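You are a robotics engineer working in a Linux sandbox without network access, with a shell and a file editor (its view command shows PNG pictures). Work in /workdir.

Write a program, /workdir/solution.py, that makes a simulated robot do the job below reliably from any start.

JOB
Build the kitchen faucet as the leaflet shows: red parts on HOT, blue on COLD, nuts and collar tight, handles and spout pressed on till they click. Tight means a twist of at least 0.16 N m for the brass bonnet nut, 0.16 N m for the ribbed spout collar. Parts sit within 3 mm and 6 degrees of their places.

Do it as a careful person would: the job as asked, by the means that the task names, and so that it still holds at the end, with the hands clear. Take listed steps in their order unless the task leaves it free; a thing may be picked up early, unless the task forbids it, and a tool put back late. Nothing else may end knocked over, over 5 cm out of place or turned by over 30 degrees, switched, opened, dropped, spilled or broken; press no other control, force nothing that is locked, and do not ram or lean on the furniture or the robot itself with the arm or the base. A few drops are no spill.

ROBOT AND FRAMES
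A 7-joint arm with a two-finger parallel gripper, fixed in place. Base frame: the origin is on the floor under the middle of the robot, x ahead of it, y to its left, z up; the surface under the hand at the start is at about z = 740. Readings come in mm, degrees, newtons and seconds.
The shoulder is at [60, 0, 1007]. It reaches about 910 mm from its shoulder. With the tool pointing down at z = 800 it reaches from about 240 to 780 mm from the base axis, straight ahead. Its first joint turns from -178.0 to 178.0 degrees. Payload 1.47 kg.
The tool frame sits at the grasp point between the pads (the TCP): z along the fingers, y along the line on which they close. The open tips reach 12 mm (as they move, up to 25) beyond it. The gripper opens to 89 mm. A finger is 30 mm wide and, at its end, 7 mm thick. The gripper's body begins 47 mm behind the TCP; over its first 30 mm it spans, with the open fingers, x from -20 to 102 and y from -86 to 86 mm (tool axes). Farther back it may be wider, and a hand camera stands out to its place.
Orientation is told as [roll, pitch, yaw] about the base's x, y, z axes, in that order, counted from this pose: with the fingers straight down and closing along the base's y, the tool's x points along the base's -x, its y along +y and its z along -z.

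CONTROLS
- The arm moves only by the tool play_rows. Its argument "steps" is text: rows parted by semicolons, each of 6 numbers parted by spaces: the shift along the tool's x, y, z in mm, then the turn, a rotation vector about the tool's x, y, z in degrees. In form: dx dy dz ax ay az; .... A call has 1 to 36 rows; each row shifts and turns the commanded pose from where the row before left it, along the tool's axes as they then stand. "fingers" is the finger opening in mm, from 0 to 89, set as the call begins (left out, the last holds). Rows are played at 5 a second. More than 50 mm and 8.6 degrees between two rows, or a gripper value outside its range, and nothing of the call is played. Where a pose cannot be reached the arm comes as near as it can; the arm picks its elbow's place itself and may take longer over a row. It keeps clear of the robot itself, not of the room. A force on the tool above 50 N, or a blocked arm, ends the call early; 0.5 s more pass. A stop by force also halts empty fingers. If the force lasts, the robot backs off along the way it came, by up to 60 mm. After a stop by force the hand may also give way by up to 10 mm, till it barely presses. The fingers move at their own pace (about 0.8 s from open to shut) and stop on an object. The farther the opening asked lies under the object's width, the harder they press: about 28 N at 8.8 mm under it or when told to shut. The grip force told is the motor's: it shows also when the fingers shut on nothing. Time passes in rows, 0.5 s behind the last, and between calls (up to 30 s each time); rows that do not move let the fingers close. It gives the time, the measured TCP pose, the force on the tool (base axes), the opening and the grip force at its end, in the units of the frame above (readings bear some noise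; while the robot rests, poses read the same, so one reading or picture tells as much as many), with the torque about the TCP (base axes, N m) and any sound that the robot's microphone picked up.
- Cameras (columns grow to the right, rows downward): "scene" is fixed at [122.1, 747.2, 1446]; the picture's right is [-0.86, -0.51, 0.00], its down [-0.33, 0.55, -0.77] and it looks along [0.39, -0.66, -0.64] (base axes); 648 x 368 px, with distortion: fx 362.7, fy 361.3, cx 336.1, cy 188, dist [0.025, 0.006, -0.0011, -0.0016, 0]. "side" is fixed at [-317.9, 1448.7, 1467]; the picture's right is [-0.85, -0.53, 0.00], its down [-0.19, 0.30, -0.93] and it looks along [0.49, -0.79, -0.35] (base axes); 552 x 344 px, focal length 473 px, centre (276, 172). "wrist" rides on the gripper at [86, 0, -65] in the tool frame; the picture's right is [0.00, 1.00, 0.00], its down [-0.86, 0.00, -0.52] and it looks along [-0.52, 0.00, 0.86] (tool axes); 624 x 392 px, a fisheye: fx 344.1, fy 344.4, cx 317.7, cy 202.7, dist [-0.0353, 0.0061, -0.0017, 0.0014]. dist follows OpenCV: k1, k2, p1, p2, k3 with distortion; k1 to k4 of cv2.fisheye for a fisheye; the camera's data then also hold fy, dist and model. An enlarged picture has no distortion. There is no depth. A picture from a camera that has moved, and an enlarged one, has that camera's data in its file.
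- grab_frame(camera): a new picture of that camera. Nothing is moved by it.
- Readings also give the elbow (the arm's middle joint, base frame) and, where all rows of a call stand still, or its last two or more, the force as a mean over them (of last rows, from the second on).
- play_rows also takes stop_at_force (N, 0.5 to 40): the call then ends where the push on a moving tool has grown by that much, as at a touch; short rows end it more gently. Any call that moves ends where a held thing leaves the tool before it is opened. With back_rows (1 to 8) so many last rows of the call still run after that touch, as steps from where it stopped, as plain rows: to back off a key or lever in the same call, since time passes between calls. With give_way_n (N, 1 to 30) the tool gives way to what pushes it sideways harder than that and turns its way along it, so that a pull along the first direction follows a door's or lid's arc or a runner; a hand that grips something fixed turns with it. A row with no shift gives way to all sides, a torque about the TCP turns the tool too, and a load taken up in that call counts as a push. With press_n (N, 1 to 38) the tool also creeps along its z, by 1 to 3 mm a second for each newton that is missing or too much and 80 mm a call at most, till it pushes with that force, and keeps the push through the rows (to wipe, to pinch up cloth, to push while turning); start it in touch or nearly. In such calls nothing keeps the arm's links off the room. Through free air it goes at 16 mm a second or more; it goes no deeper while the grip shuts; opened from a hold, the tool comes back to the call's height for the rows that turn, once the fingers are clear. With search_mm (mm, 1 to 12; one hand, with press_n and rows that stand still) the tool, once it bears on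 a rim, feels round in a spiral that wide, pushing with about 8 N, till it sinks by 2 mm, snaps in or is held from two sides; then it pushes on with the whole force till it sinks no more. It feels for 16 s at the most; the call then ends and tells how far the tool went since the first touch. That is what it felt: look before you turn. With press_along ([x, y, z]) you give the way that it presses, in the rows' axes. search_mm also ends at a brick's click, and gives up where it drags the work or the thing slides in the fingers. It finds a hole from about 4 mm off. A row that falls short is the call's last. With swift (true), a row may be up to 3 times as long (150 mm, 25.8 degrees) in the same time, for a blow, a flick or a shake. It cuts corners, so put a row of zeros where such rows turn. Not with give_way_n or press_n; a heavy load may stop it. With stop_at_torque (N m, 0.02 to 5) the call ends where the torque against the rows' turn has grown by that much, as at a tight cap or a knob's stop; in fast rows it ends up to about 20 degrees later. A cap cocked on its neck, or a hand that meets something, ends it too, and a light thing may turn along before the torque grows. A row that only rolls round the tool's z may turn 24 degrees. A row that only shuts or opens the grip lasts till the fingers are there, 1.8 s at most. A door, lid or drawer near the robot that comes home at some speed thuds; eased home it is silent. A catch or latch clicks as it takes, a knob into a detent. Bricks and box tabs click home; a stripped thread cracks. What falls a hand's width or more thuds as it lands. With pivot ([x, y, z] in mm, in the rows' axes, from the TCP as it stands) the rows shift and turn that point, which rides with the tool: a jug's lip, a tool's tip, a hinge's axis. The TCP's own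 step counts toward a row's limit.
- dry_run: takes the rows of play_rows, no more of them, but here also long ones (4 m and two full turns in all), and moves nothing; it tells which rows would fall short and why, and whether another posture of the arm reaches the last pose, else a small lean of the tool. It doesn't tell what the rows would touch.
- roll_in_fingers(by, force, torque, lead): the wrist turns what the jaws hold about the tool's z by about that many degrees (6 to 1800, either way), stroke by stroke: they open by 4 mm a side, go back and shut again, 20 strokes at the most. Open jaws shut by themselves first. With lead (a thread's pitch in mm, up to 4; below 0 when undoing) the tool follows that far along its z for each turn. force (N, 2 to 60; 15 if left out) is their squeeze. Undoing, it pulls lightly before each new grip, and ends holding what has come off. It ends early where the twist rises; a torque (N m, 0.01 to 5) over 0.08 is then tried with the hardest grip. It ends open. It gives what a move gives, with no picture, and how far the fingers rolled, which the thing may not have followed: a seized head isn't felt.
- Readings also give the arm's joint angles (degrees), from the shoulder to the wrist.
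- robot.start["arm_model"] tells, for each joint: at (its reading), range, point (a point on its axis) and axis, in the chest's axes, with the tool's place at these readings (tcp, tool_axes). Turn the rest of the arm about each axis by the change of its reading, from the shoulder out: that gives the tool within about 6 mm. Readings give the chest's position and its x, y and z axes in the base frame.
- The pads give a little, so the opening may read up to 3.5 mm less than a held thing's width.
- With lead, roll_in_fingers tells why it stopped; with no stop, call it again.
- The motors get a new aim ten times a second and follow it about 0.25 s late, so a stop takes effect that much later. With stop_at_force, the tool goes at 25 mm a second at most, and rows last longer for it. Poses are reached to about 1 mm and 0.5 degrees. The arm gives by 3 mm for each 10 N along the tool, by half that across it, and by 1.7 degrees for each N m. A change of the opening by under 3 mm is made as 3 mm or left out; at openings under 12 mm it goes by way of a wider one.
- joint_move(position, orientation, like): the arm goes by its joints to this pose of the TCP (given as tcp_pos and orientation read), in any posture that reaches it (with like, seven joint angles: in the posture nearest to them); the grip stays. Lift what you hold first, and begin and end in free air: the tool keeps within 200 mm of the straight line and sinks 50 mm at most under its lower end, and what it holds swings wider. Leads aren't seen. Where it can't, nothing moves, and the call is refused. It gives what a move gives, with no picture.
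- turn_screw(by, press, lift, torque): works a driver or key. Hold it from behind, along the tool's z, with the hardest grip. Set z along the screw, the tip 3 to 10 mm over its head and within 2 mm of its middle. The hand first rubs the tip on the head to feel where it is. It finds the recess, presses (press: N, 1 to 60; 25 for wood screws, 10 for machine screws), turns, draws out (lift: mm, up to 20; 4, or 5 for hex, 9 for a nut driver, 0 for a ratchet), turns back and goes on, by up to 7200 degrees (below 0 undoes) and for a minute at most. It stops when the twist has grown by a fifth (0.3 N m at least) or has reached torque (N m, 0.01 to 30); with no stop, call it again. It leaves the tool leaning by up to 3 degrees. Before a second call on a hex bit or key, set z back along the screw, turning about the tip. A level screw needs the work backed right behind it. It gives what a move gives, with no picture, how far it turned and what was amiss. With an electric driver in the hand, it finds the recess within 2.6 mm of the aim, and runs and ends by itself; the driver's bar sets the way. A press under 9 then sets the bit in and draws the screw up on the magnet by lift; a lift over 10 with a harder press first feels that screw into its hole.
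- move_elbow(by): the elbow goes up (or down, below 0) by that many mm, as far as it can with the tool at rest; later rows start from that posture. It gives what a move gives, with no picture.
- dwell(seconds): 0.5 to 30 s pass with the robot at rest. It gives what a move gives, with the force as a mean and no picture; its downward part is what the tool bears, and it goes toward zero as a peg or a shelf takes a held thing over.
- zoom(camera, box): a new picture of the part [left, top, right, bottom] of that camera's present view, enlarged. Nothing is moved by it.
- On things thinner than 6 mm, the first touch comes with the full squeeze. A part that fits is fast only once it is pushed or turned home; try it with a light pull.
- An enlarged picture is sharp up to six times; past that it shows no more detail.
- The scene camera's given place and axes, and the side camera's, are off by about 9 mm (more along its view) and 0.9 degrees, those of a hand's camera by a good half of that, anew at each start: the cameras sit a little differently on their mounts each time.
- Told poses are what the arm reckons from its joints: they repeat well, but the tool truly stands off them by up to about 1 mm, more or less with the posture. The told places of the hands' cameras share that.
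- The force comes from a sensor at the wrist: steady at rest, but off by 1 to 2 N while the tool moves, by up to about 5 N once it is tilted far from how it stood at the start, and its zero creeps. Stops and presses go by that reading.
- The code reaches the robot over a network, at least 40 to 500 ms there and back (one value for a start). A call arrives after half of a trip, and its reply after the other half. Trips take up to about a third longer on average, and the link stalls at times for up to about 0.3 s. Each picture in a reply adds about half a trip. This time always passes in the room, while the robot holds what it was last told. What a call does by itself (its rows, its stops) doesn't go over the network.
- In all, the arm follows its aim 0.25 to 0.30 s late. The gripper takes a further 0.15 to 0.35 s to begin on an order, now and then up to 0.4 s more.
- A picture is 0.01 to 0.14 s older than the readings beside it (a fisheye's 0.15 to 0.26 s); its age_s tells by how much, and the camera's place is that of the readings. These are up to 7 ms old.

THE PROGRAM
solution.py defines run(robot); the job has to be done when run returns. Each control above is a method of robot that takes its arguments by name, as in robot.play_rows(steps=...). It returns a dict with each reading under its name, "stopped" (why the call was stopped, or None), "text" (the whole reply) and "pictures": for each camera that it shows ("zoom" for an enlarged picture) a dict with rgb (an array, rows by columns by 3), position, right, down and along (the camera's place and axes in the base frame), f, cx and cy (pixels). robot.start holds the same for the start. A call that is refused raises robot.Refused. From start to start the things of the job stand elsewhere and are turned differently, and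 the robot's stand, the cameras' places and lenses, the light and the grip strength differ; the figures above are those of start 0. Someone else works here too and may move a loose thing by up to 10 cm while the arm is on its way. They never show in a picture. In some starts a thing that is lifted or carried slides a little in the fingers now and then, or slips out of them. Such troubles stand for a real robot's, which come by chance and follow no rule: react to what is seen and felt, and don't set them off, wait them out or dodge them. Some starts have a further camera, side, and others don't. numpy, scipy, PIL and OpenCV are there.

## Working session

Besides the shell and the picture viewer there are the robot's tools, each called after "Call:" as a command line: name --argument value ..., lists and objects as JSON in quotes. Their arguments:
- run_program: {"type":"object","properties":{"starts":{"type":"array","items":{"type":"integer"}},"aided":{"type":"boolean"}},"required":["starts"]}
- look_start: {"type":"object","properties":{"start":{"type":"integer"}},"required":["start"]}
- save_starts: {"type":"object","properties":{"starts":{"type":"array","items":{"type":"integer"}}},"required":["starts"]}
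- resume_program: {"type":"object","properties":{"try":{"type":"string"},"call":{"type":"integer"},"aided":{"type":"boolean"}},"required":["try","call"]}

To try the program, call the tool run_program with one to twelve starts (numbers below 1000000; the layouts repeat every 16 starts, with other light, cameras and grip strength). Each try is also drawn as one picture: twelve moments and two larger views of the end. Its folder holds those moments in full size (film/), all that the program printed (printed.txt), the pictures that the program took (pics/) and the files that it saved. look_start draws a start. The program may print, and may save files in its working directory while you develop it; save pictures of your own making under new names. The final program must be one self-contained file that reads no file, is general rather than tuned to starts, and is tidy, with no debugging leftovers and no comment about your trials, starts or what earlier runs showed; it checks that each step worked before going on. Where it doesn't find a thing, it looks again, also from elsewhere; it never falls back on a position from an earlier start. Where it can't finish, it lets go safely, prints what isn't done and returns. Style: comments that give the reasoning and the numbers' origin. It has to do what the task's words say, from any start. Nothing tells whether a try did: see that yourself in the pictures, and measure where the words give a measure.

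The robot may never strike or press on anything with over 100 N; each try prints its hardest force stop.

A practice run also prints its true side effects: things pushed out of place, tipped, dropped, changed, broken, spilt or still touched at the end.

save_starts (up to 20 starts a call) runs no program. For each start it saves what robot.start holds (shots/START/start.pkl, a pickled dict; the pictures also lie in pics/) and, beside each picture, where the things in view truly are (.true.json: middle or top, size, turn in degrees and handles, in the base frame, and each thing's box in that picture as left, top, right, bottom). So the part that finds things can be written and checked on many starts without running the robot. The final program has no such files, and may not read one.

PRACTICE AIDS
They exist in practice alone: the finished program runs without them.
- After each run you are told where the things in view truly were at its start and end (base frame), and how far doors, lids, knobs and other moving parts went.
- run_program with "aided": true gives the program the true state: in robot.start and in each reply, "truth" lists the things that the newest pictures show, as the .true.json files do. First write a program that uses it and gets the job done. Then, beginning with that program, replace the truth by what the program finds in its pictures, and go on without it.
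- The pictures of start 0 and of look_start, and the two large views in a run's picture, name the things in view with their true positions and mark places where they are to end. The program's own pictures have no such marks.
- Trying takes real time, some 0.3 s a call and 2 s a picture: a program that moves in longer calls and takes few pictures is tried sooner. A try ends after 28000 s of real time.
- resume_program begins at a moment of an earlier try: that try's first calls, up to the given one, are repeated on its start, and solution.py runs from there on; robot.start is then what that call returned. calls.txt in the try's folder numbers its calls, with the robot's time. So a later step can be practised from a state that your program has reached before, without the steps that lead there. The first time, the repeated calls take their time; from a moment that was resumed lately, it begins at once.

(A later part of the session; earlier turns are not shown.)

```bash
cd /workdir; wc -l dev/src/*; ls
```

```text
   112 dev/src/10_head.py
   194 dev/src/20_solids.py
   182 dev/src/30_shapes.py
   229 dev/src/40_vision.py
   140 dev/src/45_finding.py
   334 dev/src/50_motion.py
   294 dev/src/60_bench.py
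    96 dev/src/70_grips.py
   367 dev/src/80_hand.py
   285 dev/src/90_job.py
  2233 total
__pycache__
dev
pics
runs
shots
solution.py
start0
```

```bash
cd /workdir; cat dev/src/10_head.py dev/src/20_solids.py dev/src/30_shapes.py
```

```text
"""Builds the kitchen faucet as its leaflet shows.

Order: deck plate, cartridges, nuts and collar, bell covers, spout and handles.
Every thing is found in the wrist camera's pictures by fitting its known edges.
Every move is checked against a model of the hand, the arm and the things found.
Units are mm, degrees, N and N m. A pose is a 4 x 4 matrix in the base frame.
"""
import collections
import contextlib
import functools
import itertools
import math
import re

import cv2
import numpy as np
from scipy.optimize import least_squares
from scipy.spatial.transform import Rotation

UP = np.array([0.0, 0.0, 1.0])
FINGERS_DOWN = np.diag([1.0, -1.0, -1.0])   # tool axes with the camera on the +x side
TOLD_ZERO = np.diag([-1.0, 1.0, -1.0])      # tool axes at the told orientation [0, 0, 0]
NOMINAL_BENCH = 740.0                       # from the task; measured once the deck is found


class Trouble(Exception):
    """A step did not work out; the caller may try it again."""


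class Unreachable(Trouble):
    """No safe pose or way was found, or the arm fell short of it."""


class Missing(Trouble):
    """A thing was looked for everywhere, in vain."""


# ---------------------------------------------------------------- geometry

def turn(axis, degrees):
    return Rotation.from_euler(axis, degrees, degrees=True).as_matrix()


def pose(place=(0, 0, 0), axes=None):
    result = np.eye(4)
    result[:3, 3] = place
    if axes is not None:
        result[:3, :3] = axes
    return result


def upright(x, y, z, yaw=0.0):
    return pose((x, y, z), turn('z', yaw))


def nudge(step):
    """The pose of a shift and a rotation vector."""
    return pose(step[:3], Rotation.from_rotvec(step[3:], degrees=True).as_matrix())


def shifted(frame, by):
    return pose(frame[:3, 3] + by, frame[:3, :3])


def inverse(frame):
    return pose(-frame[:3, :3].T @ frame[:3, 3], frame[:3, :3].T)


def carry(frame, points):
    return np.asarray(points, float) @ frame[:3, :3].T + frame[:3, 3]


def length(vectors):
    return np.linalg.norm(vectors, axis=-1)


def unit(vectors):
    return vectors / (length(vectors)[..., None] + 1e-12)


def wrap(degrees, period=360.0):
    return (degrees + period / 2) % period - period / 2


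def bearing(vector):
    return math.degrees(math.atan2(vector[1], vector[0]))


def yaw_of(frame):
    return bearing(frame[:3, 0])


def lean_of(frame):
    return math.degrees(math.acos(np.clip(frame[2, 2], -1, 1)))


def apart(a, b):
    """Distance and angle between two poses."""
    angle = Rotation.from_matrix(a[:3, :3].T @ b[:3, :3]).magnitude()
    return length(a[:3, 3] - b[:3, 3]), math.degrees(angle)


def tool_axes(heading, pitch=0.0):
    """The camera's side faces `heading`; pitch swings the fingers toward that side."""
    return turn('z', heading) @ FINGERS_DOWN @ turn('y', pitch)


def spread(reach, step):
    """Values from -reach to reach, through 0."""
    count = int(round(reach / step))
    return np.arange(-count, count + 1) * float(step)


# ---------------------------------------------------------------- solids

def block(middle, half, corner=0.0, axes=None):
    """A box whose upright edges are rounded: box, cylinder or slot-shaped plate."""
    return pose(middle, axes), np.array(half, float), corner


def drum(radius, bottom, top, x=0.0, y=0.0):
    return block((x, y, (bottom + top) / 2), (radius, radius, (top - bottom) / 2), radius)


def rod(start, end, radius):
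    start, end = np.array(start, float), np.array(end, float)
    axes = Rotation.align_vectors([unit(end - start)], [UP])[0].as_matrix()
    return block((start + end) / 2, (radius, radius, length(end - start) / 2), radius, axes)


def placed(frame, blocks):
    return [(frame @ own, half, corner) for own, half, corner in blocks]


def skin(blocks, spacing=9.0):
    """Points that cover the sides of some blocks."""
    points = []
    for frame, half, corner in blocks:
        flat = half[:2] - corner
        rim = [np.sign(d) * flat + corner * d for d in
               (turn('z', angle + 11.25)[:2, 0] for angle in np.arange(16) * 22.5)]
        rim = np.vstack([np.linspace(a, b, int(length(b - a) / spacing) + 1, endpoint=False)
                         for a, b in zip(rim, rim[1:] + rim[:1])])
        if half[:2].max() < spacing + 4:
            rim = rim[::2]
        for z in np.linspace(-half[2], half[2], int(half[2] / spacing) + 2):
            points.append(carry(frame, np.c_[rim, np.full(len(rim), z)]))
    return np.vstack(points)


class Solids:
    """Signed distances to a set of blocks."""

    def __init__(self, blocks):
        frames = np.array([inverse(b[0]) for b in blocks], np.float32)
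        self.axes, self.offset = frames[:, :3, :3], frames[:, :3, 3:]
        self.corner = np.array([b[2] for b in blocks], np.float32)[:, None]
        self.half = np.array([b[1] for b in blocks], np.float32)[:, :, None]

    def each(self, points, chosen=slice(None)):
        local = np.abs(self.axes[chosen] @ points.T.astype(np.float32) + self.offset[chosen])
        x, y, z = (local - self.half[chosen]).transpose(1, 0, 2)
        corner = self.corner[chosen]
        x, y = x + corner, y + corner
        side = np.hypot(np.maximum(x, 0), np.maximum(y, 0)) + np.minimum(np.maximum(x, y), 0) - corner
        return np.hypot(np.maximum(side, 0), np.maximum(z, 0)) + np.minimum(np.maximum(side, z), 0)

    def distance(self, points):
        # Blocks that cannot be the nearest for any point, or only from afar, are left out.
        middle = points.mean(0)
        from_middle = self.each(middle[None])[:, 0]
        chosen = from_middle <= max(from_middle.min(), length(points - middle).max() + 100)
        return self.each(points, chosen).min(0)

    def hide(self, points, eye):
        """Which points cannot be seen from the eye, by marching along their rays."""
        way, far = unit(eye - points), length(eye - points)
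        gone, hidden = np.full(len(points), 1.0), np.zeros(len(points), bool)
        for _ in range(30):
            live = np.flatnonzero(~hidden & (gone < far))
            if not len(live):
                break
            gap = self.distance(points[live] + gone[live, None] * way[live])
            hidden[live] = gap < -0.4
            gone[live] += np.maximum(gap, 1.5 + 0.05 * gone[live])
        return hidden


# ---------------------------------------------------------------- the hand

CAMERA_PLACE = np.array([86.0, 0.0, -65.0])       # in the tool frame, from the task
CAMERA_PITCH = 31.2                               # its view leans so far toward the fingers
WRIST_LENGTH = 247.0                              # from the TCP back to the wrist, by the arm's model
WRIST_BEND = 18.0                                 # a straighter or far twisted wrist may flip over, and then reaches less
MAST = drum(28, NOMINAL_BENCH, 1600, -100, 170)   # on the robot's own stand, as measured in pictures
STRETCHED = 33.0                                  # elbow angle 10 degrees short of the longest reach


def tip_reach(gap):
    """How far the tips pass the TCP. They swing on 55 mm links: 12 mm open, 25 mm shut."""
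    return math.sqrt(55 ** 2 - (gap / 2 - 8.5) ** 2) - 30


def knuckle(gap):
    """y and z of the linkage's outer bend, measured in pictures at three openings."""
    return np.interp(gap, (0, 30, 62, 89), (48, 61, 73, 82)), np.interp(gap, (0, 30, 62, 89), (-37, -45, -56, -69))


def finger_blocks(gap):
    """What the fingers hide from the camera, in the tool frame, with a little to spare."""
    tip, (bend_y, bend_z) = tip_reach(gap), knuckle(gap)
    blocks = []
    for side in (1, -1):
        blocks += [block((0, side * (gap / 2 + 4.5), tip - 20), (15.5, 4, 20.5)),
                   block((0, side * (gap / 2 + 11), tip - 31), (13, 5, 23)),
                   rod((0, side * (gap / 2 + 13), tip - 45), (0, side * bend_y, bend_z), 12)]
    return blocks


def hand_balls(gap):
    """The hand as balls (x, y, z, radius) in the tool frame, measured in pictures of it.

    The pads are exact. The other balls are about 3 mm too large, as room for error.
    """
    tip, (bend_y, bend_z) = tip_reach(gap), knuckle(gap)
    balls = []
    for side in (1, -1):
        for x, back in itertools.product((-15, -7.5, 0, 7.5, 15), (0, 10, 20, 30, 40)):
            if back == 0 or abs(x) == 15:
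                balls += [(x, side * (gap / 2 + y), tip - back, 0) for y in (0, 7)]
        for x, back in itertools.product((-5, 5), (13, 22, 31)):
            balls.append((x, side * (gap / 2 + 9), tip - back, 5))
        balls += [(x, side * (gap / 2 + 11), tip - 45, 8) for x in (-8, 8)]
        joints = [(gap / 2 + 11, tip - 45), (bend_y, bend_z), (45, -84)]
        for a, b in zip(joints, joints[1:]):
            balls += [(0, side * y, z, 9) for y, z in np.linspace(a, b, 5)[1:]]
        balls.append((0, side * 45, -164, 14))                          # cable plug
    for z in (-58, -76, -95, -115, -135):                               # tapering body
        half = np.interp(z, (-150, -47), (37.5, 21)) - 9
        balls += [(x, y, z, 12) for x in (-half, half) for y in np.linspace(-41, 41, 6)]
        balls += [(0, y, z, 12) for y in (-41, 41)]
    balls += [(-44, y, z, 16) for y in (-8, 8) for z in (-92, -110)]    # box on the far side
    balls += [(x, 0, z, 11) for x, z in np.linspace((42, -118), (74, -94), 4)]
    balls += [(89, 0, -76, 26)]                                         # camera
    balls += [(0, 0, z, 43) for z in (-150, -175, -200, -225, -250)]    # flange and last link
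    return np.array(balls, float)


def lowest_point(tool, gap):
    balls = hand_balls(gap)
    return (carry(tool, balls[:, :3])[:, 2] - balls[:, 3]).min()


class Kinematics:
    """The arm's posture for a tool pose, with the elbow straight above the reach."""

    def __init__(self, start):
        model = start['arm_model']
        chest = pose(start['chest position'], np.array(start['chest axes']).T)
        self.points = carry(chest, model['point'])
        self.axes = unit(np.array(model['axis']) @ chest[:3, :3].T)
        self.tool = chest @ pose(model['tcp'], np.array(model['tool_axes']).T)
        self.at = np.radians(model['at'])
        self.limits = np.array(model['range'])
        self.shoulder = self.points[1]

    def forward(self, angles):
        count = len(angles)
        rotation, shift = np.tile(np.eye(3), (count, 1, 1)), np.zeros((count, 3))
        points, axes = [], []
        for joint in range(7):
            points.append(rotation @ self.points[joint] + shift)
            axes.append(rotation @ self.axes[joint])
            change = (angles[:, joint] - self.at[joint])[:, None] * self.axes[joint]
            rotation = rotation @ Rotation.from_rotvec(change).as_matrix()
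            shift = points[-1] - rotation @ self.points[joint]
        return (rotation @ self.tool[:3, :3], rotation @ self.tool[:3, 3] + shift,
                np.stack(points, 1), np.stack(axes, 1))

    def solve(self, poses):
        """Joint angles, whether they reach each pose, and the places of the joints."""
        poses = np.asarray(poses)
        out = poses[:, :3, 3] - WRIST_LENGTH * poses[:, :3, 2] - self.shoulder
        azimuth = np.arctan2(out[:, 1], out[:, 0])
        facing = np.arctan2(poses[:, 0, 1], -poses[:, 1, 1])
        angles = np.tile(np.radians([0.0, 15, 0, 100, 0, 55, 0]), (len(poses), 1))
        angles[:, 0] = azimuth
        angles[:, 6] = wrap(azimuth - facing, 2 * np.pi)
        lever = 200.0                                                     # weighs radians against mm
        for _ in range(22):
            rotation, place, points, axes = self.forward(angles)
            twist = Rotation.from_matrix(poses[:, :3, :3] @ rotation.transpose(0, 2, 1)).as_rotvec()
            error = np.c_[poses[:, :3, 3] - place, lever * twist]
            if np.abs(error).max() < 0.2:
                break
            slope = np.concatenate([np.cross(axes, place[:, None] - points), lever * axes], 2)
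            slope[:, 2] = 0
            step = np.linalg.solve(slope @ slope.transpose(0, 2, 1) + 60 * np.eye(7), slope @ error[..., None])[..., 0]
            angles += step / np.maximum(1, np.abs(step).max(1, keepdims=True) / 0.4)
            angles[:, 3] = np.maximum(angles[:, 3], math.radians(STRETCHED))
        angles = np.degrees(angles)
        within = (angles > self.limits[:, 0] + 8) & (angles < self.limits[:, 1] - 8)
        within[:, 5] &= (angles[:, 5] > WRIST_BEND) & (np.abs(angles[:, 4]) < 112)
        # With the wrist near the base axis, small steps would swing the whole arm round.
        return angles, (length(error) < 1) & within.all(1) & (length(out[:, :2]) > 160), points


# ---------------------------------------------------------------- the things
# All sizes were measured in enlarged pictures. A thing's origin is the middle of its foot.
# A curve is (points, tangents, radii): a sharp edge has radius 0; a round bar is given
# by its axis, because its outline depends on where it is seen from.

def ring(radius, z, x=0.0, y=0.0, start=0.0, span=360.0, share=1.0):
    """share: thins the points out, so that the ring counts for less in a fit."""
    count = int(share * span / 360 * (20 + 1.2 * radius))
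    angle = np.radians(start + (np.arange(count) + 0.5) * span / count)
    cos, sin, zero = np.cos(angle), np.sin(angle), np.zeros(count)
    return np.c_[x + radius * cos, y + radius * sin, zero + z], np.c_[-sin, cos, zero], zero


def line(start, end, count, radius=0.0):
    start, end = np.array(start, float), np.array(end, float)
    points = start + ((np.arange(count) + 0.5) / count)[:, None] * (end - start)
    return points, np.tile(unit(end - start), (count, 1)), np.full(count, float(radius))


def outline(corners, spacing):
    corners = np.array(corners, float)
    return [line(a, b, max(2, int(length(b - a) / spacing))) for a, b in zip(corners, np.roll(corners, -1, 0))]


def oblong(x, y, z, half_x, half_y, spacing):
    return outline([(x + i * half_x, y + j * half_y, z) for i, j in ((1, 1), (-1, 1), (-1, -1), (1, -1))], spacing)


class Shape:
    def __init__(self, curves, blocks, period=0.0, paint=None):
        """period: the turn about z after which it looks the same; 0 for a round thing.

        paint: patches of points on its red or blue part.
        """
        self.paint = paint
        self.points, self.tangents, self.radii = (np.concatenate(c) for c in zip(*curves))
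        self.blocks, self.period = blocks, period
        self.solids = Solids(blocks)
        self.skin = skin(blocks, 9.0 if np.ptp(self.points, axis=0).max() < 300 else 40.0)
        self.middle = (self.skin.min(0) + self.skin.max(0)) / 2
        self.height = self.skin[:, 2].max()

    def edges(self, eye):
        """Points and tangents of the edges that face an eye in the thing's own frame."""
        bar = self.radii > 0
        aside = unit(np.cross(self.tangents, self.points - eye)) * self.radii[:, None]
        points = np.vstack([self.points + aside, (self.points - aside)[bar]])
        tangents = np.vstack([self.tangents, self.tangents[bar]])
        seen = ~self.solids.hide(points, eye) & (length(np.cross(tangents, unit(points - eye))) > 0.25)
        return points[seen], tangents[seen]


DECK_HEIGHT = 80.0       # its top over the bench
VALVE_SPACING = 101.6    # middle pipe to valve pipes
VALVE_TOP, MIDDLE_TOP = 33.4, 35.5
LABEL_X = -48.0
HANDLE_HUB = 23 * UP     # where its arms meet
SPOUT_BEND, SPOUT_STEM = 55.0, 151.5    # radius of the gooseneck, and the height where it begins

# The deck is screwed to the bench. In its frame, as measured in pictures: the bench's front
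# edge and its near end, and the next workplace (a flat cover, small parts, then tall things).
BENCH_FRONT, BENCH_END = -229.0, -369.0
NEXT_WORKPLACE = [block((-95, 420, -71), (100, 33, 9)), block((110, 520, -57), (340, 80, 23)),
                  block((110, 880, 60), (340, 300, 140))]


def deck_shape():
    """Origin on the top, at the middle pipe. The labels lie toward -x."""
    curves = [ring(13.67, MIDDLE_TOP), ring(9.6, MIDDLE_TOP)]
    blocks = [block((0, 0, -10), (64, 158, 10)), drum(13.6, 0, MIDDLE_TOP), block((0, 0, -76), (12, 182, 4))]
    for y in (VALVE_SPACING, -VALVE_SPACING):
        curves += [ring(13.67, VALVE_TOP, y=y), ring(11.7, VALVE_TOP, y=y)] + oblong(LABEL_X, y, 0, 10, 22, 3)
        blocks += [drum(13.6, 0, VALVE_TOP, y=y), block((0, np.sign(y) * 147, -50), (61, 11, 30))]
    return Shape(curves, blocks, 360)


def holder_shape():
    """Origin under the spout's hole; the strip with the two empty holes runs toward -x."""
    curves = oblong(0, 0, 33.5, 30, 25, 4) + [ring(10.5, 15.5, x=-95), ring(10.5, 15.5, x=-155), ring(3.6, 15.5, x=-49.7)]
    curves += [line((-35, y, 15.5), (-185, y, 15.5), 25) for y in (-25, 25)] + [line((-185, -25, 15.5), (-185, 25, 15.5), 10)]
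    return Shape(curves, [block((0, 0, 17), (30, 25, 17)), block((-107, 0, 8), (78, 25, 8))], 360)


def leaflet_shape():
    """An A3 board that leans back toward +x on a flat foot. Origin: middle of its front edge."""
    back, top = 142.0, 265.0
    lean = turn('y', math.degrees(math.atan2(back, top)))
    face = block(np.array([back / 2, 0, top / 2]) + 5 * lean[:, 0], (5, 210, 150), axes=lean)
    foot = block((97, 0, 0), (97, 210, 4))
    return Shape(outline([(0, -210, 4), (0, 210, 4), (back, 210, top), (back, -210, top)], 8), [face, foot], 360)


def plate_shape():
    curves = [ring(14.5, 12, x=x) for x in (-VALVE_SPACING, 0, VALVE_SPACING)]
    curves += [line((-100, y, 11), (100, y, 11), 20) for y in (-27.3, 27.3)]
    curves += [ring(27.3, 11, 100, 0, -90, 180), ring(27.3, 11, -100, 0, 90, 180)]
    return Shape(curves, [block((0, 0, 5.5), (128, 28, 5.5), 28)], 180)


def cartridge_shape():
    rings = ((10.15, 4), (10.1, 6.5), (10.2, 19), (10, 26.1), (8, 26.1), (7.1, 42), (4, 42), (4, 60.8), (3, 61.9))
    bars = ((2, 26, 10.1), (27, 41, 8), (44, 60, 4))
    curves = [ring(*sizes) for sizes in rings] + [line(low * UP, high * UP, 8, radius) for low, high, radius in bars]
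    return Shape(curves, [drum(10.1, 0, 26), drum(8, 26, 42), drum(4, 42, 61.5)],
                 paint=(ring(8.1, 35)[0], ring(6, 42.1)[0]))


def nut_shape():
    corners = [turn('z', 60 * k) @ (19.65, 0, 15) for k in range(6)]
    slabs = [block((0, 0, 7.5), (9.8, 17, 7.5), axes=turn('z', 60 * k)) for k in range(3)]
    return Shape([ring(8.7, 15)] + outline(corners, 2.4), slabs, 60)


def collar_shape():
    return Shape([ring(19, 30), ring(10.5, 30)], [drum(19, 0, 30)])


def bell_shape():
    return Shape([ring(8.7, 36), ring(16, 36), ring(22.5, 31)],
                 [drum(24.5, 0, 24), drum(22.5, 24, 31), drum(16, 31, 36)])


def handle_shape():
    curves = [ring(9, 32.6), ring(12.1, 0), line((0, 0, 2), (0, 0, 16), 6, 12.1)]
    blocks = [drum(12, 0, 27), drum(9, 27, 32.6)]
    for k in range(4):
        way, hub = turn('z', 90 * k)[:, 0], HANDLE_HUB
        onto_arm = pose(hub, turn('z', 90 * k) @ turn('y', 90))
        curves.append(line(hub + 13 * way, hub + 21 * way, 5, 4.4))
        for points, tangents, radii in (ring(5.9, 25, share=0.5), ring(4.4, 29, share=0.5)):        # the knob
            curves.append((carry(onto_arm, points), tangents @ onto_arm[:3, :3].T, radii))
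        blocks += [rod(hub + 11 * way, hub + 29 * way, 4.4), rod(hub + 24 * way, hub + 26 * way, 5.8)]
    return Shape(curves, blocks, 90, (ring(5, 32.7)[0], ring(12.2, 9)[0]))


def spout_shape():
    """Origin at the tip of the spigot; the gooseneck bends toward +x."""
    bend = [np.array([SPOUT_BEND * (1 - math.cos(a)), 0, SPOUT_STEM + SPOUT_BEND * math.sin(a)])
            for a in np.radians(np.arange(0, 181, 15))]
    mouth = 2 * SPOUT_BEND
    curves = [ring(8.4, 0), ring(14, 37.3), ring(9.5, 47.7),        # spigot, flange, root of the stem
              line((0, 0, 55), bend[0], 14, 9.1), line((mouth, 0, 130), bend[-1], 5, 10)]
    curves += [line(a, b, 4, 9.1) for a, b in zip(bend, bend[1:])]
    blocks = [drum(8.4, 0, 37), drum(14, 36, 37.5), drum(9, 37, SPOUT_STEM), drum(9, 139, SPOUT_STEM, x=mouth),
              drum(12, 125, 139, x=mouth)] + [rod(a, b, 9) for a, b in zip(bend[::2], bend[2::2])]
    return Shape(curves, blocks, 360)


SHAPES = {'deck': deck_shape(), 'holder': holder_shape(), 'leaflet': leaflet_shape(), 'plate': plate_shape(),
          'cartridge': cartridge_shape(), 'nut': nut_shape(), 'collar': collar_shape(), 'bell': bell_shape(),
          'handle': handle_shape(), 'spout': spout_shape()}

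# How the two top-heavy parts lie when they have fallen over, against an upright frame under
# their middle: the cartridge on its body, the handle on the rim of its foot and two knobs or one.
FALLEN = {'cartridge': [pose((-31, 0, 10.1), turn('y', 90))],
          'handle': [pose((-17, 0, 10.4), turn('y', 60.3) @ turn('z', 45)), pose((-14, 0, 8.8), turn('y', 47))]}


class Thing:
    def __init__(self, kind, frame=None, colour=None):
        self.kind, self.frame, self.colour = kind, frame, colour
        self.shape = SHAPES[kind]
        self.last_seen = None       # a point, while the thing is being looked for
        self.post = None            # y of the pipe that it belongs on
        self.mounted = False        # it is on that pipe, though perhaps not home yet

    def __str__(self):
        return f'{self.colour} {self.kind}' if self.colour else self.kind

    @property
    def middle(self):
        return carry(self.frame, self.shape.middle)

    @property
    def fallen(self):
        return lean_of(self.frame) > 20

    @property
    def blocks(self):
        return [] if self.frame is None else placed(self.frame, self.shape.blocks)
```

```bash
cd /workdir; cat dev/src/40_vision.py dev/src/45_finding.py
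```

```text
# ---------------------------------------------------------------- pictures

class View:
    """A wrist picture with its camera, and the tool's pose and opening at that time."""

    def __init__(self, picture, tool, gap, mount, lens_shift=0.0):
        self.rgb = np.ascontiguousarray(picture['rgb'], np.uint8)
        self.size = np.array(self.rgb.shape[1::-1])
        left, _, right = np.linalg.svd(np.c_[picture['right'], picture['down'], picture['along']])
        # The camera's told place has an error of its own, so it is reckoned from the tool's.
        self.told = pose(carry(tool, CAMERA_PLACE), left @ right)
        self.focal = np.array([picture['f'], picture.get('fy', picture['f'])])
        self.fisheye = picture['dist'] if picture.get('model') == 'fisheye' else None
        self.centre = np.array([picture['cx'], picture['cy']]) + (0 if self.fisheye is None else lens_shift)
        self.tool, self.gap, self.fingers = tool, gap, placed(tool, finger_blocks(gap))
        self.smooth = cv2.GaussianBlur(self.rgb.astype(np.float32), (0, 0), 0.8)
        self.fields = {}
        self.set_mount(mount)

    def set_mount(self, mount):
        """mount: how the camera truly stands off its told pose (shift, rotation vector)."""
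        self.camera = self.told @ nudge(mount)
        self.eye = self.camera[:3, 3]

    def project(self, points):
        local = (points - self.eye) @ self.camera[:3, :3]
        if self.fisheye is None:
            return local[..., :2] / np.maximum(local[..., 2:], 1) * self.focal + self.centre
        off = np.hypot(local[..., 0], local[..., 1]) + 1e-9
        angle = np.arctan2(off, local[..., 2])
        bent = angle * np.polyval(np.r_[self.fisheye[::-1], 1], angle ** 2)
        return local[..., :2] * (bent / off)[..., None] * self.focal + self.centre

    def inside(self, pixels):
        return ((pixels > 3) & (pixels < self.size - 4)).all(-1)

    def scale_at(self, point):
        """Pixels per mm."""
        return self.focal[0] / length(point - self.eye)

    def sample(self, image, pixels):
        pixels = pixels.astype(np.float32)
        return cv2.remap(image, pixels[..., 0], pixels[..., 1], cv2.INTER_LINEAR, borderMode=cv2.BORDER_REPLICATE)

    def sees(self, points, blocks=()):
        seen = self.inside(self.project(points))
        if seen.any():
            seen[seen] = ~Solids(self.fingers + list(blocks)).hide(points[seen], self.eye)
        return seen

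    def edges(self, shape, frame, blocks=()):
        """The shape's edges that this picture shows, in the shape's own frame."""
        points, tangents = shape.edges(carry(inverse(frame), self.eye))
        seen = self.sees(carry(frame, points), blocks)
        return points[seen], tangents[seen]

    def normals(self, points, tangents):
        pixels = self.project(points)
        along = unit(self.project(points + 0.5 * tangents) - pixels)
        return pixels, np.stack([-along[..., 1], along[..., 0]], -1)

    def field(self, shrink):
        if shrink not in self.fields:
            self.fields[shrink] = edge_field(cv2.resize(self.rgb, None, fx=1 / shrink, fy=1 / shrink,
                                                        interpolation=cv2.INTER_AREA))
        return self.fields[shrink]

    def nearest_edges(self, points, tangents, reach):
        """For each model point the best edge within `reach` pixels: place, normal and weight."""
        pixels, normals = self.normals(points, tangents)
        steps = spread(reach + 1, 0.5)
        profile = self.sample(self.smooth, pixels[:, None] + steps[:, None] * normals[:, None])
        slope = length(profile[:, 2:] - profile[:, :-2])
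        before, here, after, steps = slope[:, :-2], slope[:, 1:-1], slope[:, 2:], steps[2:-2]
        merit = ((here >= before) & (here > after)) * np.sqrt(here) * np.exp(-(steps / reach) ** 2)
        best = np.arange(len(points)), merit.argmax(1)
        before, here, after = before[best], here[best], after[best]
        offset = steps[best[1]] + np.clip(0.25 * (before - after) / np.minimum(before - 2 * here + after, -1e-6), -0.3, 0.3)
        return pixels + offset[:, None] * normals, normals, (merit[best] > 0) * here / (here + 10)


def edge_field(image):
    """Edge direction at each pixel as (cos 2a, sin 2a), fading to 0 where there is no edge.

    Chrome is lighter or darker than the bench as the light falls, so the sign of an
    edge is ignored. A step of about 3 grey levels a pixel counts half.
    """
    image = cv2.GaussianBlur(image.astype(np.float32), (0, 0), 0.7)
    dx, dy = cv2.Sobel(image, -1, 1, 0, scale=1 / 8), cv2.Sobel(image, -1, 0, 1, scale=1 / 8)
    xx, yy, xy = (dx * dx).sum(2), (dy * dy).sum(2), (dx * dy).sum(2)
    # Dividing by the energy round about keeps the flanks of a strong edge from counting as edge.
    total = np.maximum(xx + yy, cv2.GaussianBlur(xx + yy, (0, 0), 1.5)) + 3 * 3.0 ** 2
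    return np.dstack([(xx - yy) / total, 2 * xy / total])


def doubled(normals):
    return np.stack([normals[..., 0] ** 2 - normals[..., 1] ** 2, 2 * normals[..., 0] * normals[..., 1]], -1)


def agreement(shape, views, frame, shifts, blocks=(), grain=1.0):
    """How well the pictures show the shape at `frame` moved by each shift: 1 at best, 0 by chance.

    grain (mm) is the error that may be left. A shape that is mostly hidden scores low.
    """
    total, count = np.zeros(len(shifts)), 0
    for view in views:
        points, tangents = view.edges(shape, frame, blocks)
        if not len(points):
            continue
        points = carry(frame, points)
        wanted = doubled(view.normals(points, tangents @ frame[:3, :3].T)[1])
        shrink = max(1, round(grain * view.scale_at(points.mean(0)) / 1.2))
        pixels = view.project(points + shifts[:, None])
        found = view.sample(view.field(shrink), (pixels + 0.5) / shrink - 0.5)
        total += ((found * wanted).sum(2) * view.inside(pixels)).sum(1)
        count += len(points)
    return total / max(count, 0.5 * len(shape.points))


def search(shape, views, frames, shifts, blocks=(), grain=1.0):
    """The best of all frames and shifts, with its score."""
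    scores = np.array([agreement(shape, views, frame, shifts, blocks, grain) for frame in frames])
    which, shift = np.unravel_index(scores.argmax(), scores.shape)
    return shifted(frames[which], shifts[shift]), scores.max()


def lattice(xs=(0,), ys=(0,), zs=(0,)):
    return np.array(list(itertools.product(xs, ys, zs)), float)


def turned(frame, angles):
    return [frame @ upright(0, 0, 0, angle) for angle in angles]


def fit(shape, views, frame, leeway, blocks=(), reaches=(2.0, 1.0, 0.6), pivot=None, mount=None):
    """Moves the shape onto the nearest edges. Returns its pose and the camera's mount.

    leeway: how far it may well move along and about the axes of `pivot` (its own frame if
    left out); 0 holds it. reaches: how far an edge is looked for in each round, in mm.
    If a mount is given, it is fitted too.
    """
    pivot = frame if pivot is None else pivot
    start = inverse(pivot) @ frame
    first = np.r_[np.zeros(6), np.zeros(6) if mount is None else mount]
    leeway = np.r_[leeway, np.zeros(6) if mount is None else MOUNT_LEEWAY]
    free = leeway > 0

    def unpack(values):
        state = first.copy()
        state[free] = values
        if mount is not None:
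            for view in views:
                view.set_mount(state[6:])
        return pivot @ nudge(state[:6]) @ start, state[6:]

    def misses(values, matches):
        now = unpack(values)[0]
        return np.concatenate([values / leeway[free]] + [
            2 * weight * ((view.project(carry(now, points)) - pixels) * normals).sum(1)
            for view, points, pixels, normals, weight in matches])

    values = first[free]
    for reach in reaches:
        now, matches = unpack(values)[0], []
        for view in views:
            points, tangents = view.edges(shape, now, blocks)
            if len(points):
                pixels = max(1.5, reach * view.scale_at(carry(now, points.mean(0))))
                matches.append((view, points) + view.nearest_edges(carry(now, points), tangents @ now[:3, :3].T, pixels))
        values = least_squares(misses, values, args=(matches,), loss='cauchy', f_scale=1.5, max_nfev=25).x
    return unpack(values)


MOUNT_LEEWAY = (5, 5, 8, 0.6, 0.6, 0.6)     # what the task tells of the hand camera's error


def tints(rgb):
    """How red and how blue each pixel is: about 1 on the painted parts, 0 or less on wood, brass and grey."""
    red, green, blue = np.moveaxis(np.log(rgb.astype(np.float32) + 6), -1, 0)
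    return {'red': np.minimum(red - 2 * green + blue, 1.5 * (red - green)),
            'blue': np.minimum(blue - red, 2.5 * (blue - green))}


class Plan:
    """A level grid over the bench, onto which pictures are redrawn as if from straight above."""

    def __init__(self, frame, xs, ys):
        self.step = xs[1] - xs[0]
        self.frame = frame
        self.points = carry(frame, np.stack(np.meshgrid(xs, ys, [0.0]), -1)[:, :, 0]).astype(np.float32)

    def draw(self, view, height):
        return view.sample(view.rgb, view.project(self.points + height * UP))

    def seen(self, view, height, blocks=()):
        coarse = self.points[::6, ::6] + height * UP
        seen = view.sees(coarse.reshape(-1, 3), blocks).reshape(coarse.shape[:2]).astype(np.float32)
        return cv2.resize(seen, self.points.shape[1::-1])


def peaks(score, spacing, floor, most):
    """Rows and columns of the highest local maxima, `spacing` cells apart or more."""
    size = 2 * int(spacing) + 1
    rows, columns = np.nonzero((score == cv2.dilate(score, np.ones((size, size), np.uint8))) & (score > floor))
    order = np.argsort(-score[rows, columns])[:most]
    return list(zip(rows[order], columns[order]))


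def spot_deck(view):
    """The deck's rough pose from its red and blue labels, and the side (+1, -1 in y) that is HOT."""
    below = upright(view.eye[0], view.eye[1], NOMINAL_BENCH + DECK_HEIGHT)
    plan = Plan(below, spread(520, 2), spread(520, 2))
    tint, seen = tints(plan.draw(view, 0)), plan.seen(view, 0)
    spots = {}
    for colour, image in tint.items():
        image = np.clip(image, 0, 0.6) * seen
        patch = cv2.GaussianBlur(image, (0, 0), 4) - cv2.GaussianBlur(image, (0, 0), 14)
        spots[colour] = [plan.points[spot].astype(float) for spot in peaks(patch, 10, 0.08, 12)]
    found = [(0.0, None, 0)]
    for red, blue in itertools.product(spots['red'], spots['blue']):
        if abs(length(red - blue) - 2 * VALVE_SPACING) < 20:
            for side in (1, -1):
                frame = upright(*(red + blue) / 2, bearing(side * (red - blue)) - 90) @ pose((-LABEL_X, 0, 0))
                frame, score = search(SHAPES['deck'], [view], turned(frame, spread(3, 1.5)),
                                      lattice(spread(8, 1.5), spread(8, 1.5), spread(16, 4)), grain=2)
                found.append((score, frame, side))
    return max(found, key=lambda item: item[0])



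class Chart(Plan):
    """Several pictures laid over each other on one level grid.

    Redrawn for the height of an edge, all pictures show that edge at the same place,
    while things of other heights blur out. So matching there tells the kinds apart.
    """

    def __init__(self, frame, half_x, half_y, views, blocks):
        super().__init__(frame, spread(half_x, 1.5), spread(half_y, 1.5))
        self.views, self.blocks, self.layers = views, blocks, {}

    def layer(self, height):
        """The mean edge field, redness and blueness at that height."""
        if height not in self.layers:
            total, weights = 0.0, 0.15
            for view in self.views:
                steep = unit(view.eye - self.points[::6, ::6])[..., 2] ** 3
                weight = (self.seen(view, height, self.blocks) * cv2.resize(steep, self.points.shape[1::-1]))[..., None]
                image = self.draw(view, height)
                colours = [np.clip(tint, 0, 0.6) for tint in tints(image).values()]
                total, weights = total + weight * np.dstack([edge_field(image)] + colours), weights + weight
            self.layers[height] = (total / weights).astype(np.float32)
        return self.layers[height]

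    def by_edges(self, shape, most, yaws=None):
        """Rough frames where the shape's sharp, level edges show."""
        level = (shape.radii == 0) & (np.abs(shape.tangents[:, 2]) < 0.01) & (shape.points[:, 2] < 100)
        reach = length(shape.points[level, :2]).max()
        skip = 2 if reach > 50 else 1       # long edges are found on a coarser grid, for speed
        step, half = self.step * skip, int(reach / self.step / skip) + 2
        if yaws is None:
            yaws = np.arange(0, shape.period or 1, min(20, math.degrees(1.5 * step / reach)))
        scores = [0.0] * len(yaws)
        for height in np.unique(shape.points[level, 2]):
            chosen = level & (shape.points[:, 2] == height)
            field = cv2.GaussianBlur(self.layer(height)[..., :2], (0, 0), 0.5 * skip)[::skip, ::skip]
            for index, yaw in enumerate(yaws):
                column, row = np.round((shape.points[chosen] @ turn('z', yaw).T)[:, :2] / step + half).astype(int).T
                kernel = np.zeros((2 * half + 1, 2 * half + 1, 2), np.float32)
                np.add.at(kernel, (row, column), doubled(shape.tangents[chosen] @ turn('z', yaw + 90).T) / level.sum())
                scores[index] += sum(cv2.filter2D(field[..., c], -1, kernel[..., c], borderType=cv2.BORDER_CONSTANT) for c in (0, 1))
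        best = np.argmax(scores, 0)
        return [pose(self.points[::skip, ::skip][spot], self.frame[:3, :3] @ turn('z', yaws[best[spot]]))
                for spot in peaks(np.max(scores, 0), 20 / step, 0.06, most)]

    def by_colour(self, colour, height, most):
        """Rough frames under patches of that colour, about 20 mm wide."""
        tint = self.layer(height)[..., 2 if colour == 'red' else 3]
        patch = cv2.GaussianBlur(tint, (0, 0), 3.5) - cv2.GaussianBlur(tint, (0, 0), 10)
        return [pose(self.points[spot], self.frame[:3, :3]) for spot in peaks(patch, 10, 0.03, most)]


def paint_share(thing, frame, views, blocks):
    """How much of its best painted patch shows the thing's colour.

    The paint is glossy: a patch may mirror the bench, or a lamp. Such glare is left out.
    """
    shares = [0.0]
    for patch in thing.shape.paint:
        points, pixels = carry(frame, patch), np.zeros((0, 3))
        for view in views:
            seen = view.sees(points, list(blocks) + placed(frame, thing.shape.blocks))
            if seen.any():
                pixels = np.vstack([pixels, view.sample(view.smooth, view.project(points[seen])[None])[0]])
        if len(pixels) > 3:
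            coloured, glare = tints(pixels)[thing.colour] > 0.2, pixels.min(1) > 200
            shares.append(coloured.sum() / (coloured | ~glare).sum() if glare.mean() < 0.8 else 1.0)
    return max(shares)


# Least agreement for a match: midway between right and wrong matches on this kit.
# Thin chrome bars show their edges badly, but the painted parts must show their colour too.
LEAST_AGREEMENT = {'plate': 0.42, 'nut': 0.46, 'collar': 0.5, 'bell': 0.44, 'handle': 0.2, 'cartridge': 0.2,
                   'holder': 0.25, 'leaflet': 0.25, 'spout': 0.25}


def merit(thing, frame, views, blocks):
    """Above 1 if the pictures show the thing at that pose."""
    if thing.colour and paint_share(thing, frame, views, blocks) < 0.3:
        return 0.0
    return agreement(thing.shape, views, frame, lattice(), blocks)[0] / LEAST_AGREEMENT[thing.kind]


def match(thing, frame, views, blocks, reach=4.0):
    """Settles a thing that stands on the bench onto the pictures, from a rough frame."""
    shape = thing.shape
    yaws = (0,) if not shape.period else spread(shape.period // 20 * 10, 10) if shape.period <= 90 else spread(1, 1)
    grain = 1.0 if reach <= 20 else reach / 6
    frame, _ = search(shape, views, turned(frame, yaws), lattice(spread(reach, grain), spread(reach, grain)), blocks, grain)
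    leeway = (5, 5, 0, 0, 0, 10 if shape.period else 0)
    return fit(shape, views, frame, leeway, blocks, (1.5 * grain, 1.0, 0.7))[0]


def match_fallen(thing, place, views, blocks, reach):
    """Settles a thing that has fallen over onto the pictures, from a rough place on the bench."""
    shape, found = thing.shape, []
    for rest in FALLEN[thing.kind]:
        frames = [frame @ rest for frame in turned(place, range(0, 360, 6))]
        frame, _ = search(shape, views, frames, lattice(spread(reach, 1), spread(reach, 1)), blocks)
        found.append(fit(shape, views, frame, (5, 5, 0, 0, 0, 10), blocks, (2, 1, 0.6), pose(carry(frame, shape.middle)))[0])
    return found


def match_held(thing, frame, view, blocks):
    """Settles a thing in the fingers onto a picture, from where it was last.

    Between flat pads it can only slide along them and swivel about the line on which they close.
    A handle, which is held by its round knobs, can also roll.
    """
    shape, pads = thing.shape, view.tool @ pose((0, 0, tip_reach(view.gap) - 10))
    slides = lattice(spread(6, 1), (0,), np.arange(-6, 20, 1.0)) @ pads[:3, :3].T

    def swung(axis, angles):
        frames = [pads @ pose(axes=turn(axis, angle)) @ inverse(pads) @ frame for angle in angles]
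        return search(shape, [view], frames, slides, blocks)[0]

    # A pose far from the last one has to fit clearly better.
    starts = [(frame, 1.15, 0), (swung('y', spread(75 if thing.kind == 'spout' else 30, 3)), 1.0, 0)]
    if thing.kind == 'handle':
        starts.append((swung('x', spread(21, 3)), 0.9, 5))
    found = []
    for start, bonus, roll in starts:
        if shape.period in (60, 90):        # gripped askew, it may have turned toward its flats or knobs
            start = search(shape, [view], turned(start, spread(12, 2)), lattice(), blocks)[0]
        settled = fit(shape, [view], start, (2, 0.3 + roll / 3, 2, roll, 2, roll), blocks, (1.5, 0.8, 0.5), pads)[0]
        found.append((bonus * agreement(shape, [view], settled, lattice(), blocks, 0.4)[0], settled))
    trace_found(view, found)
    return max(found, key=lambda item: item[0])[1]


def match_spout(frame, views, blocks):
    """Settles the spout, which stands in a hole and may have swivelled, onto the pictures.

    The hand sees it along the plane of its bend, so its lean in that plane is kept.
    """
    shape = SHAPES['spout']
    frame, _ = search(shape, views, turned(frame, spread(18, 1.5)), lattice(spread(2, 1), spread(2, 1)), blocks)
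    return fit(shape, views, frame, (0.7, 0.7, 0, 0.7, 0, 3), blocks, (1.5, 1.0, 0.6))[0]
```

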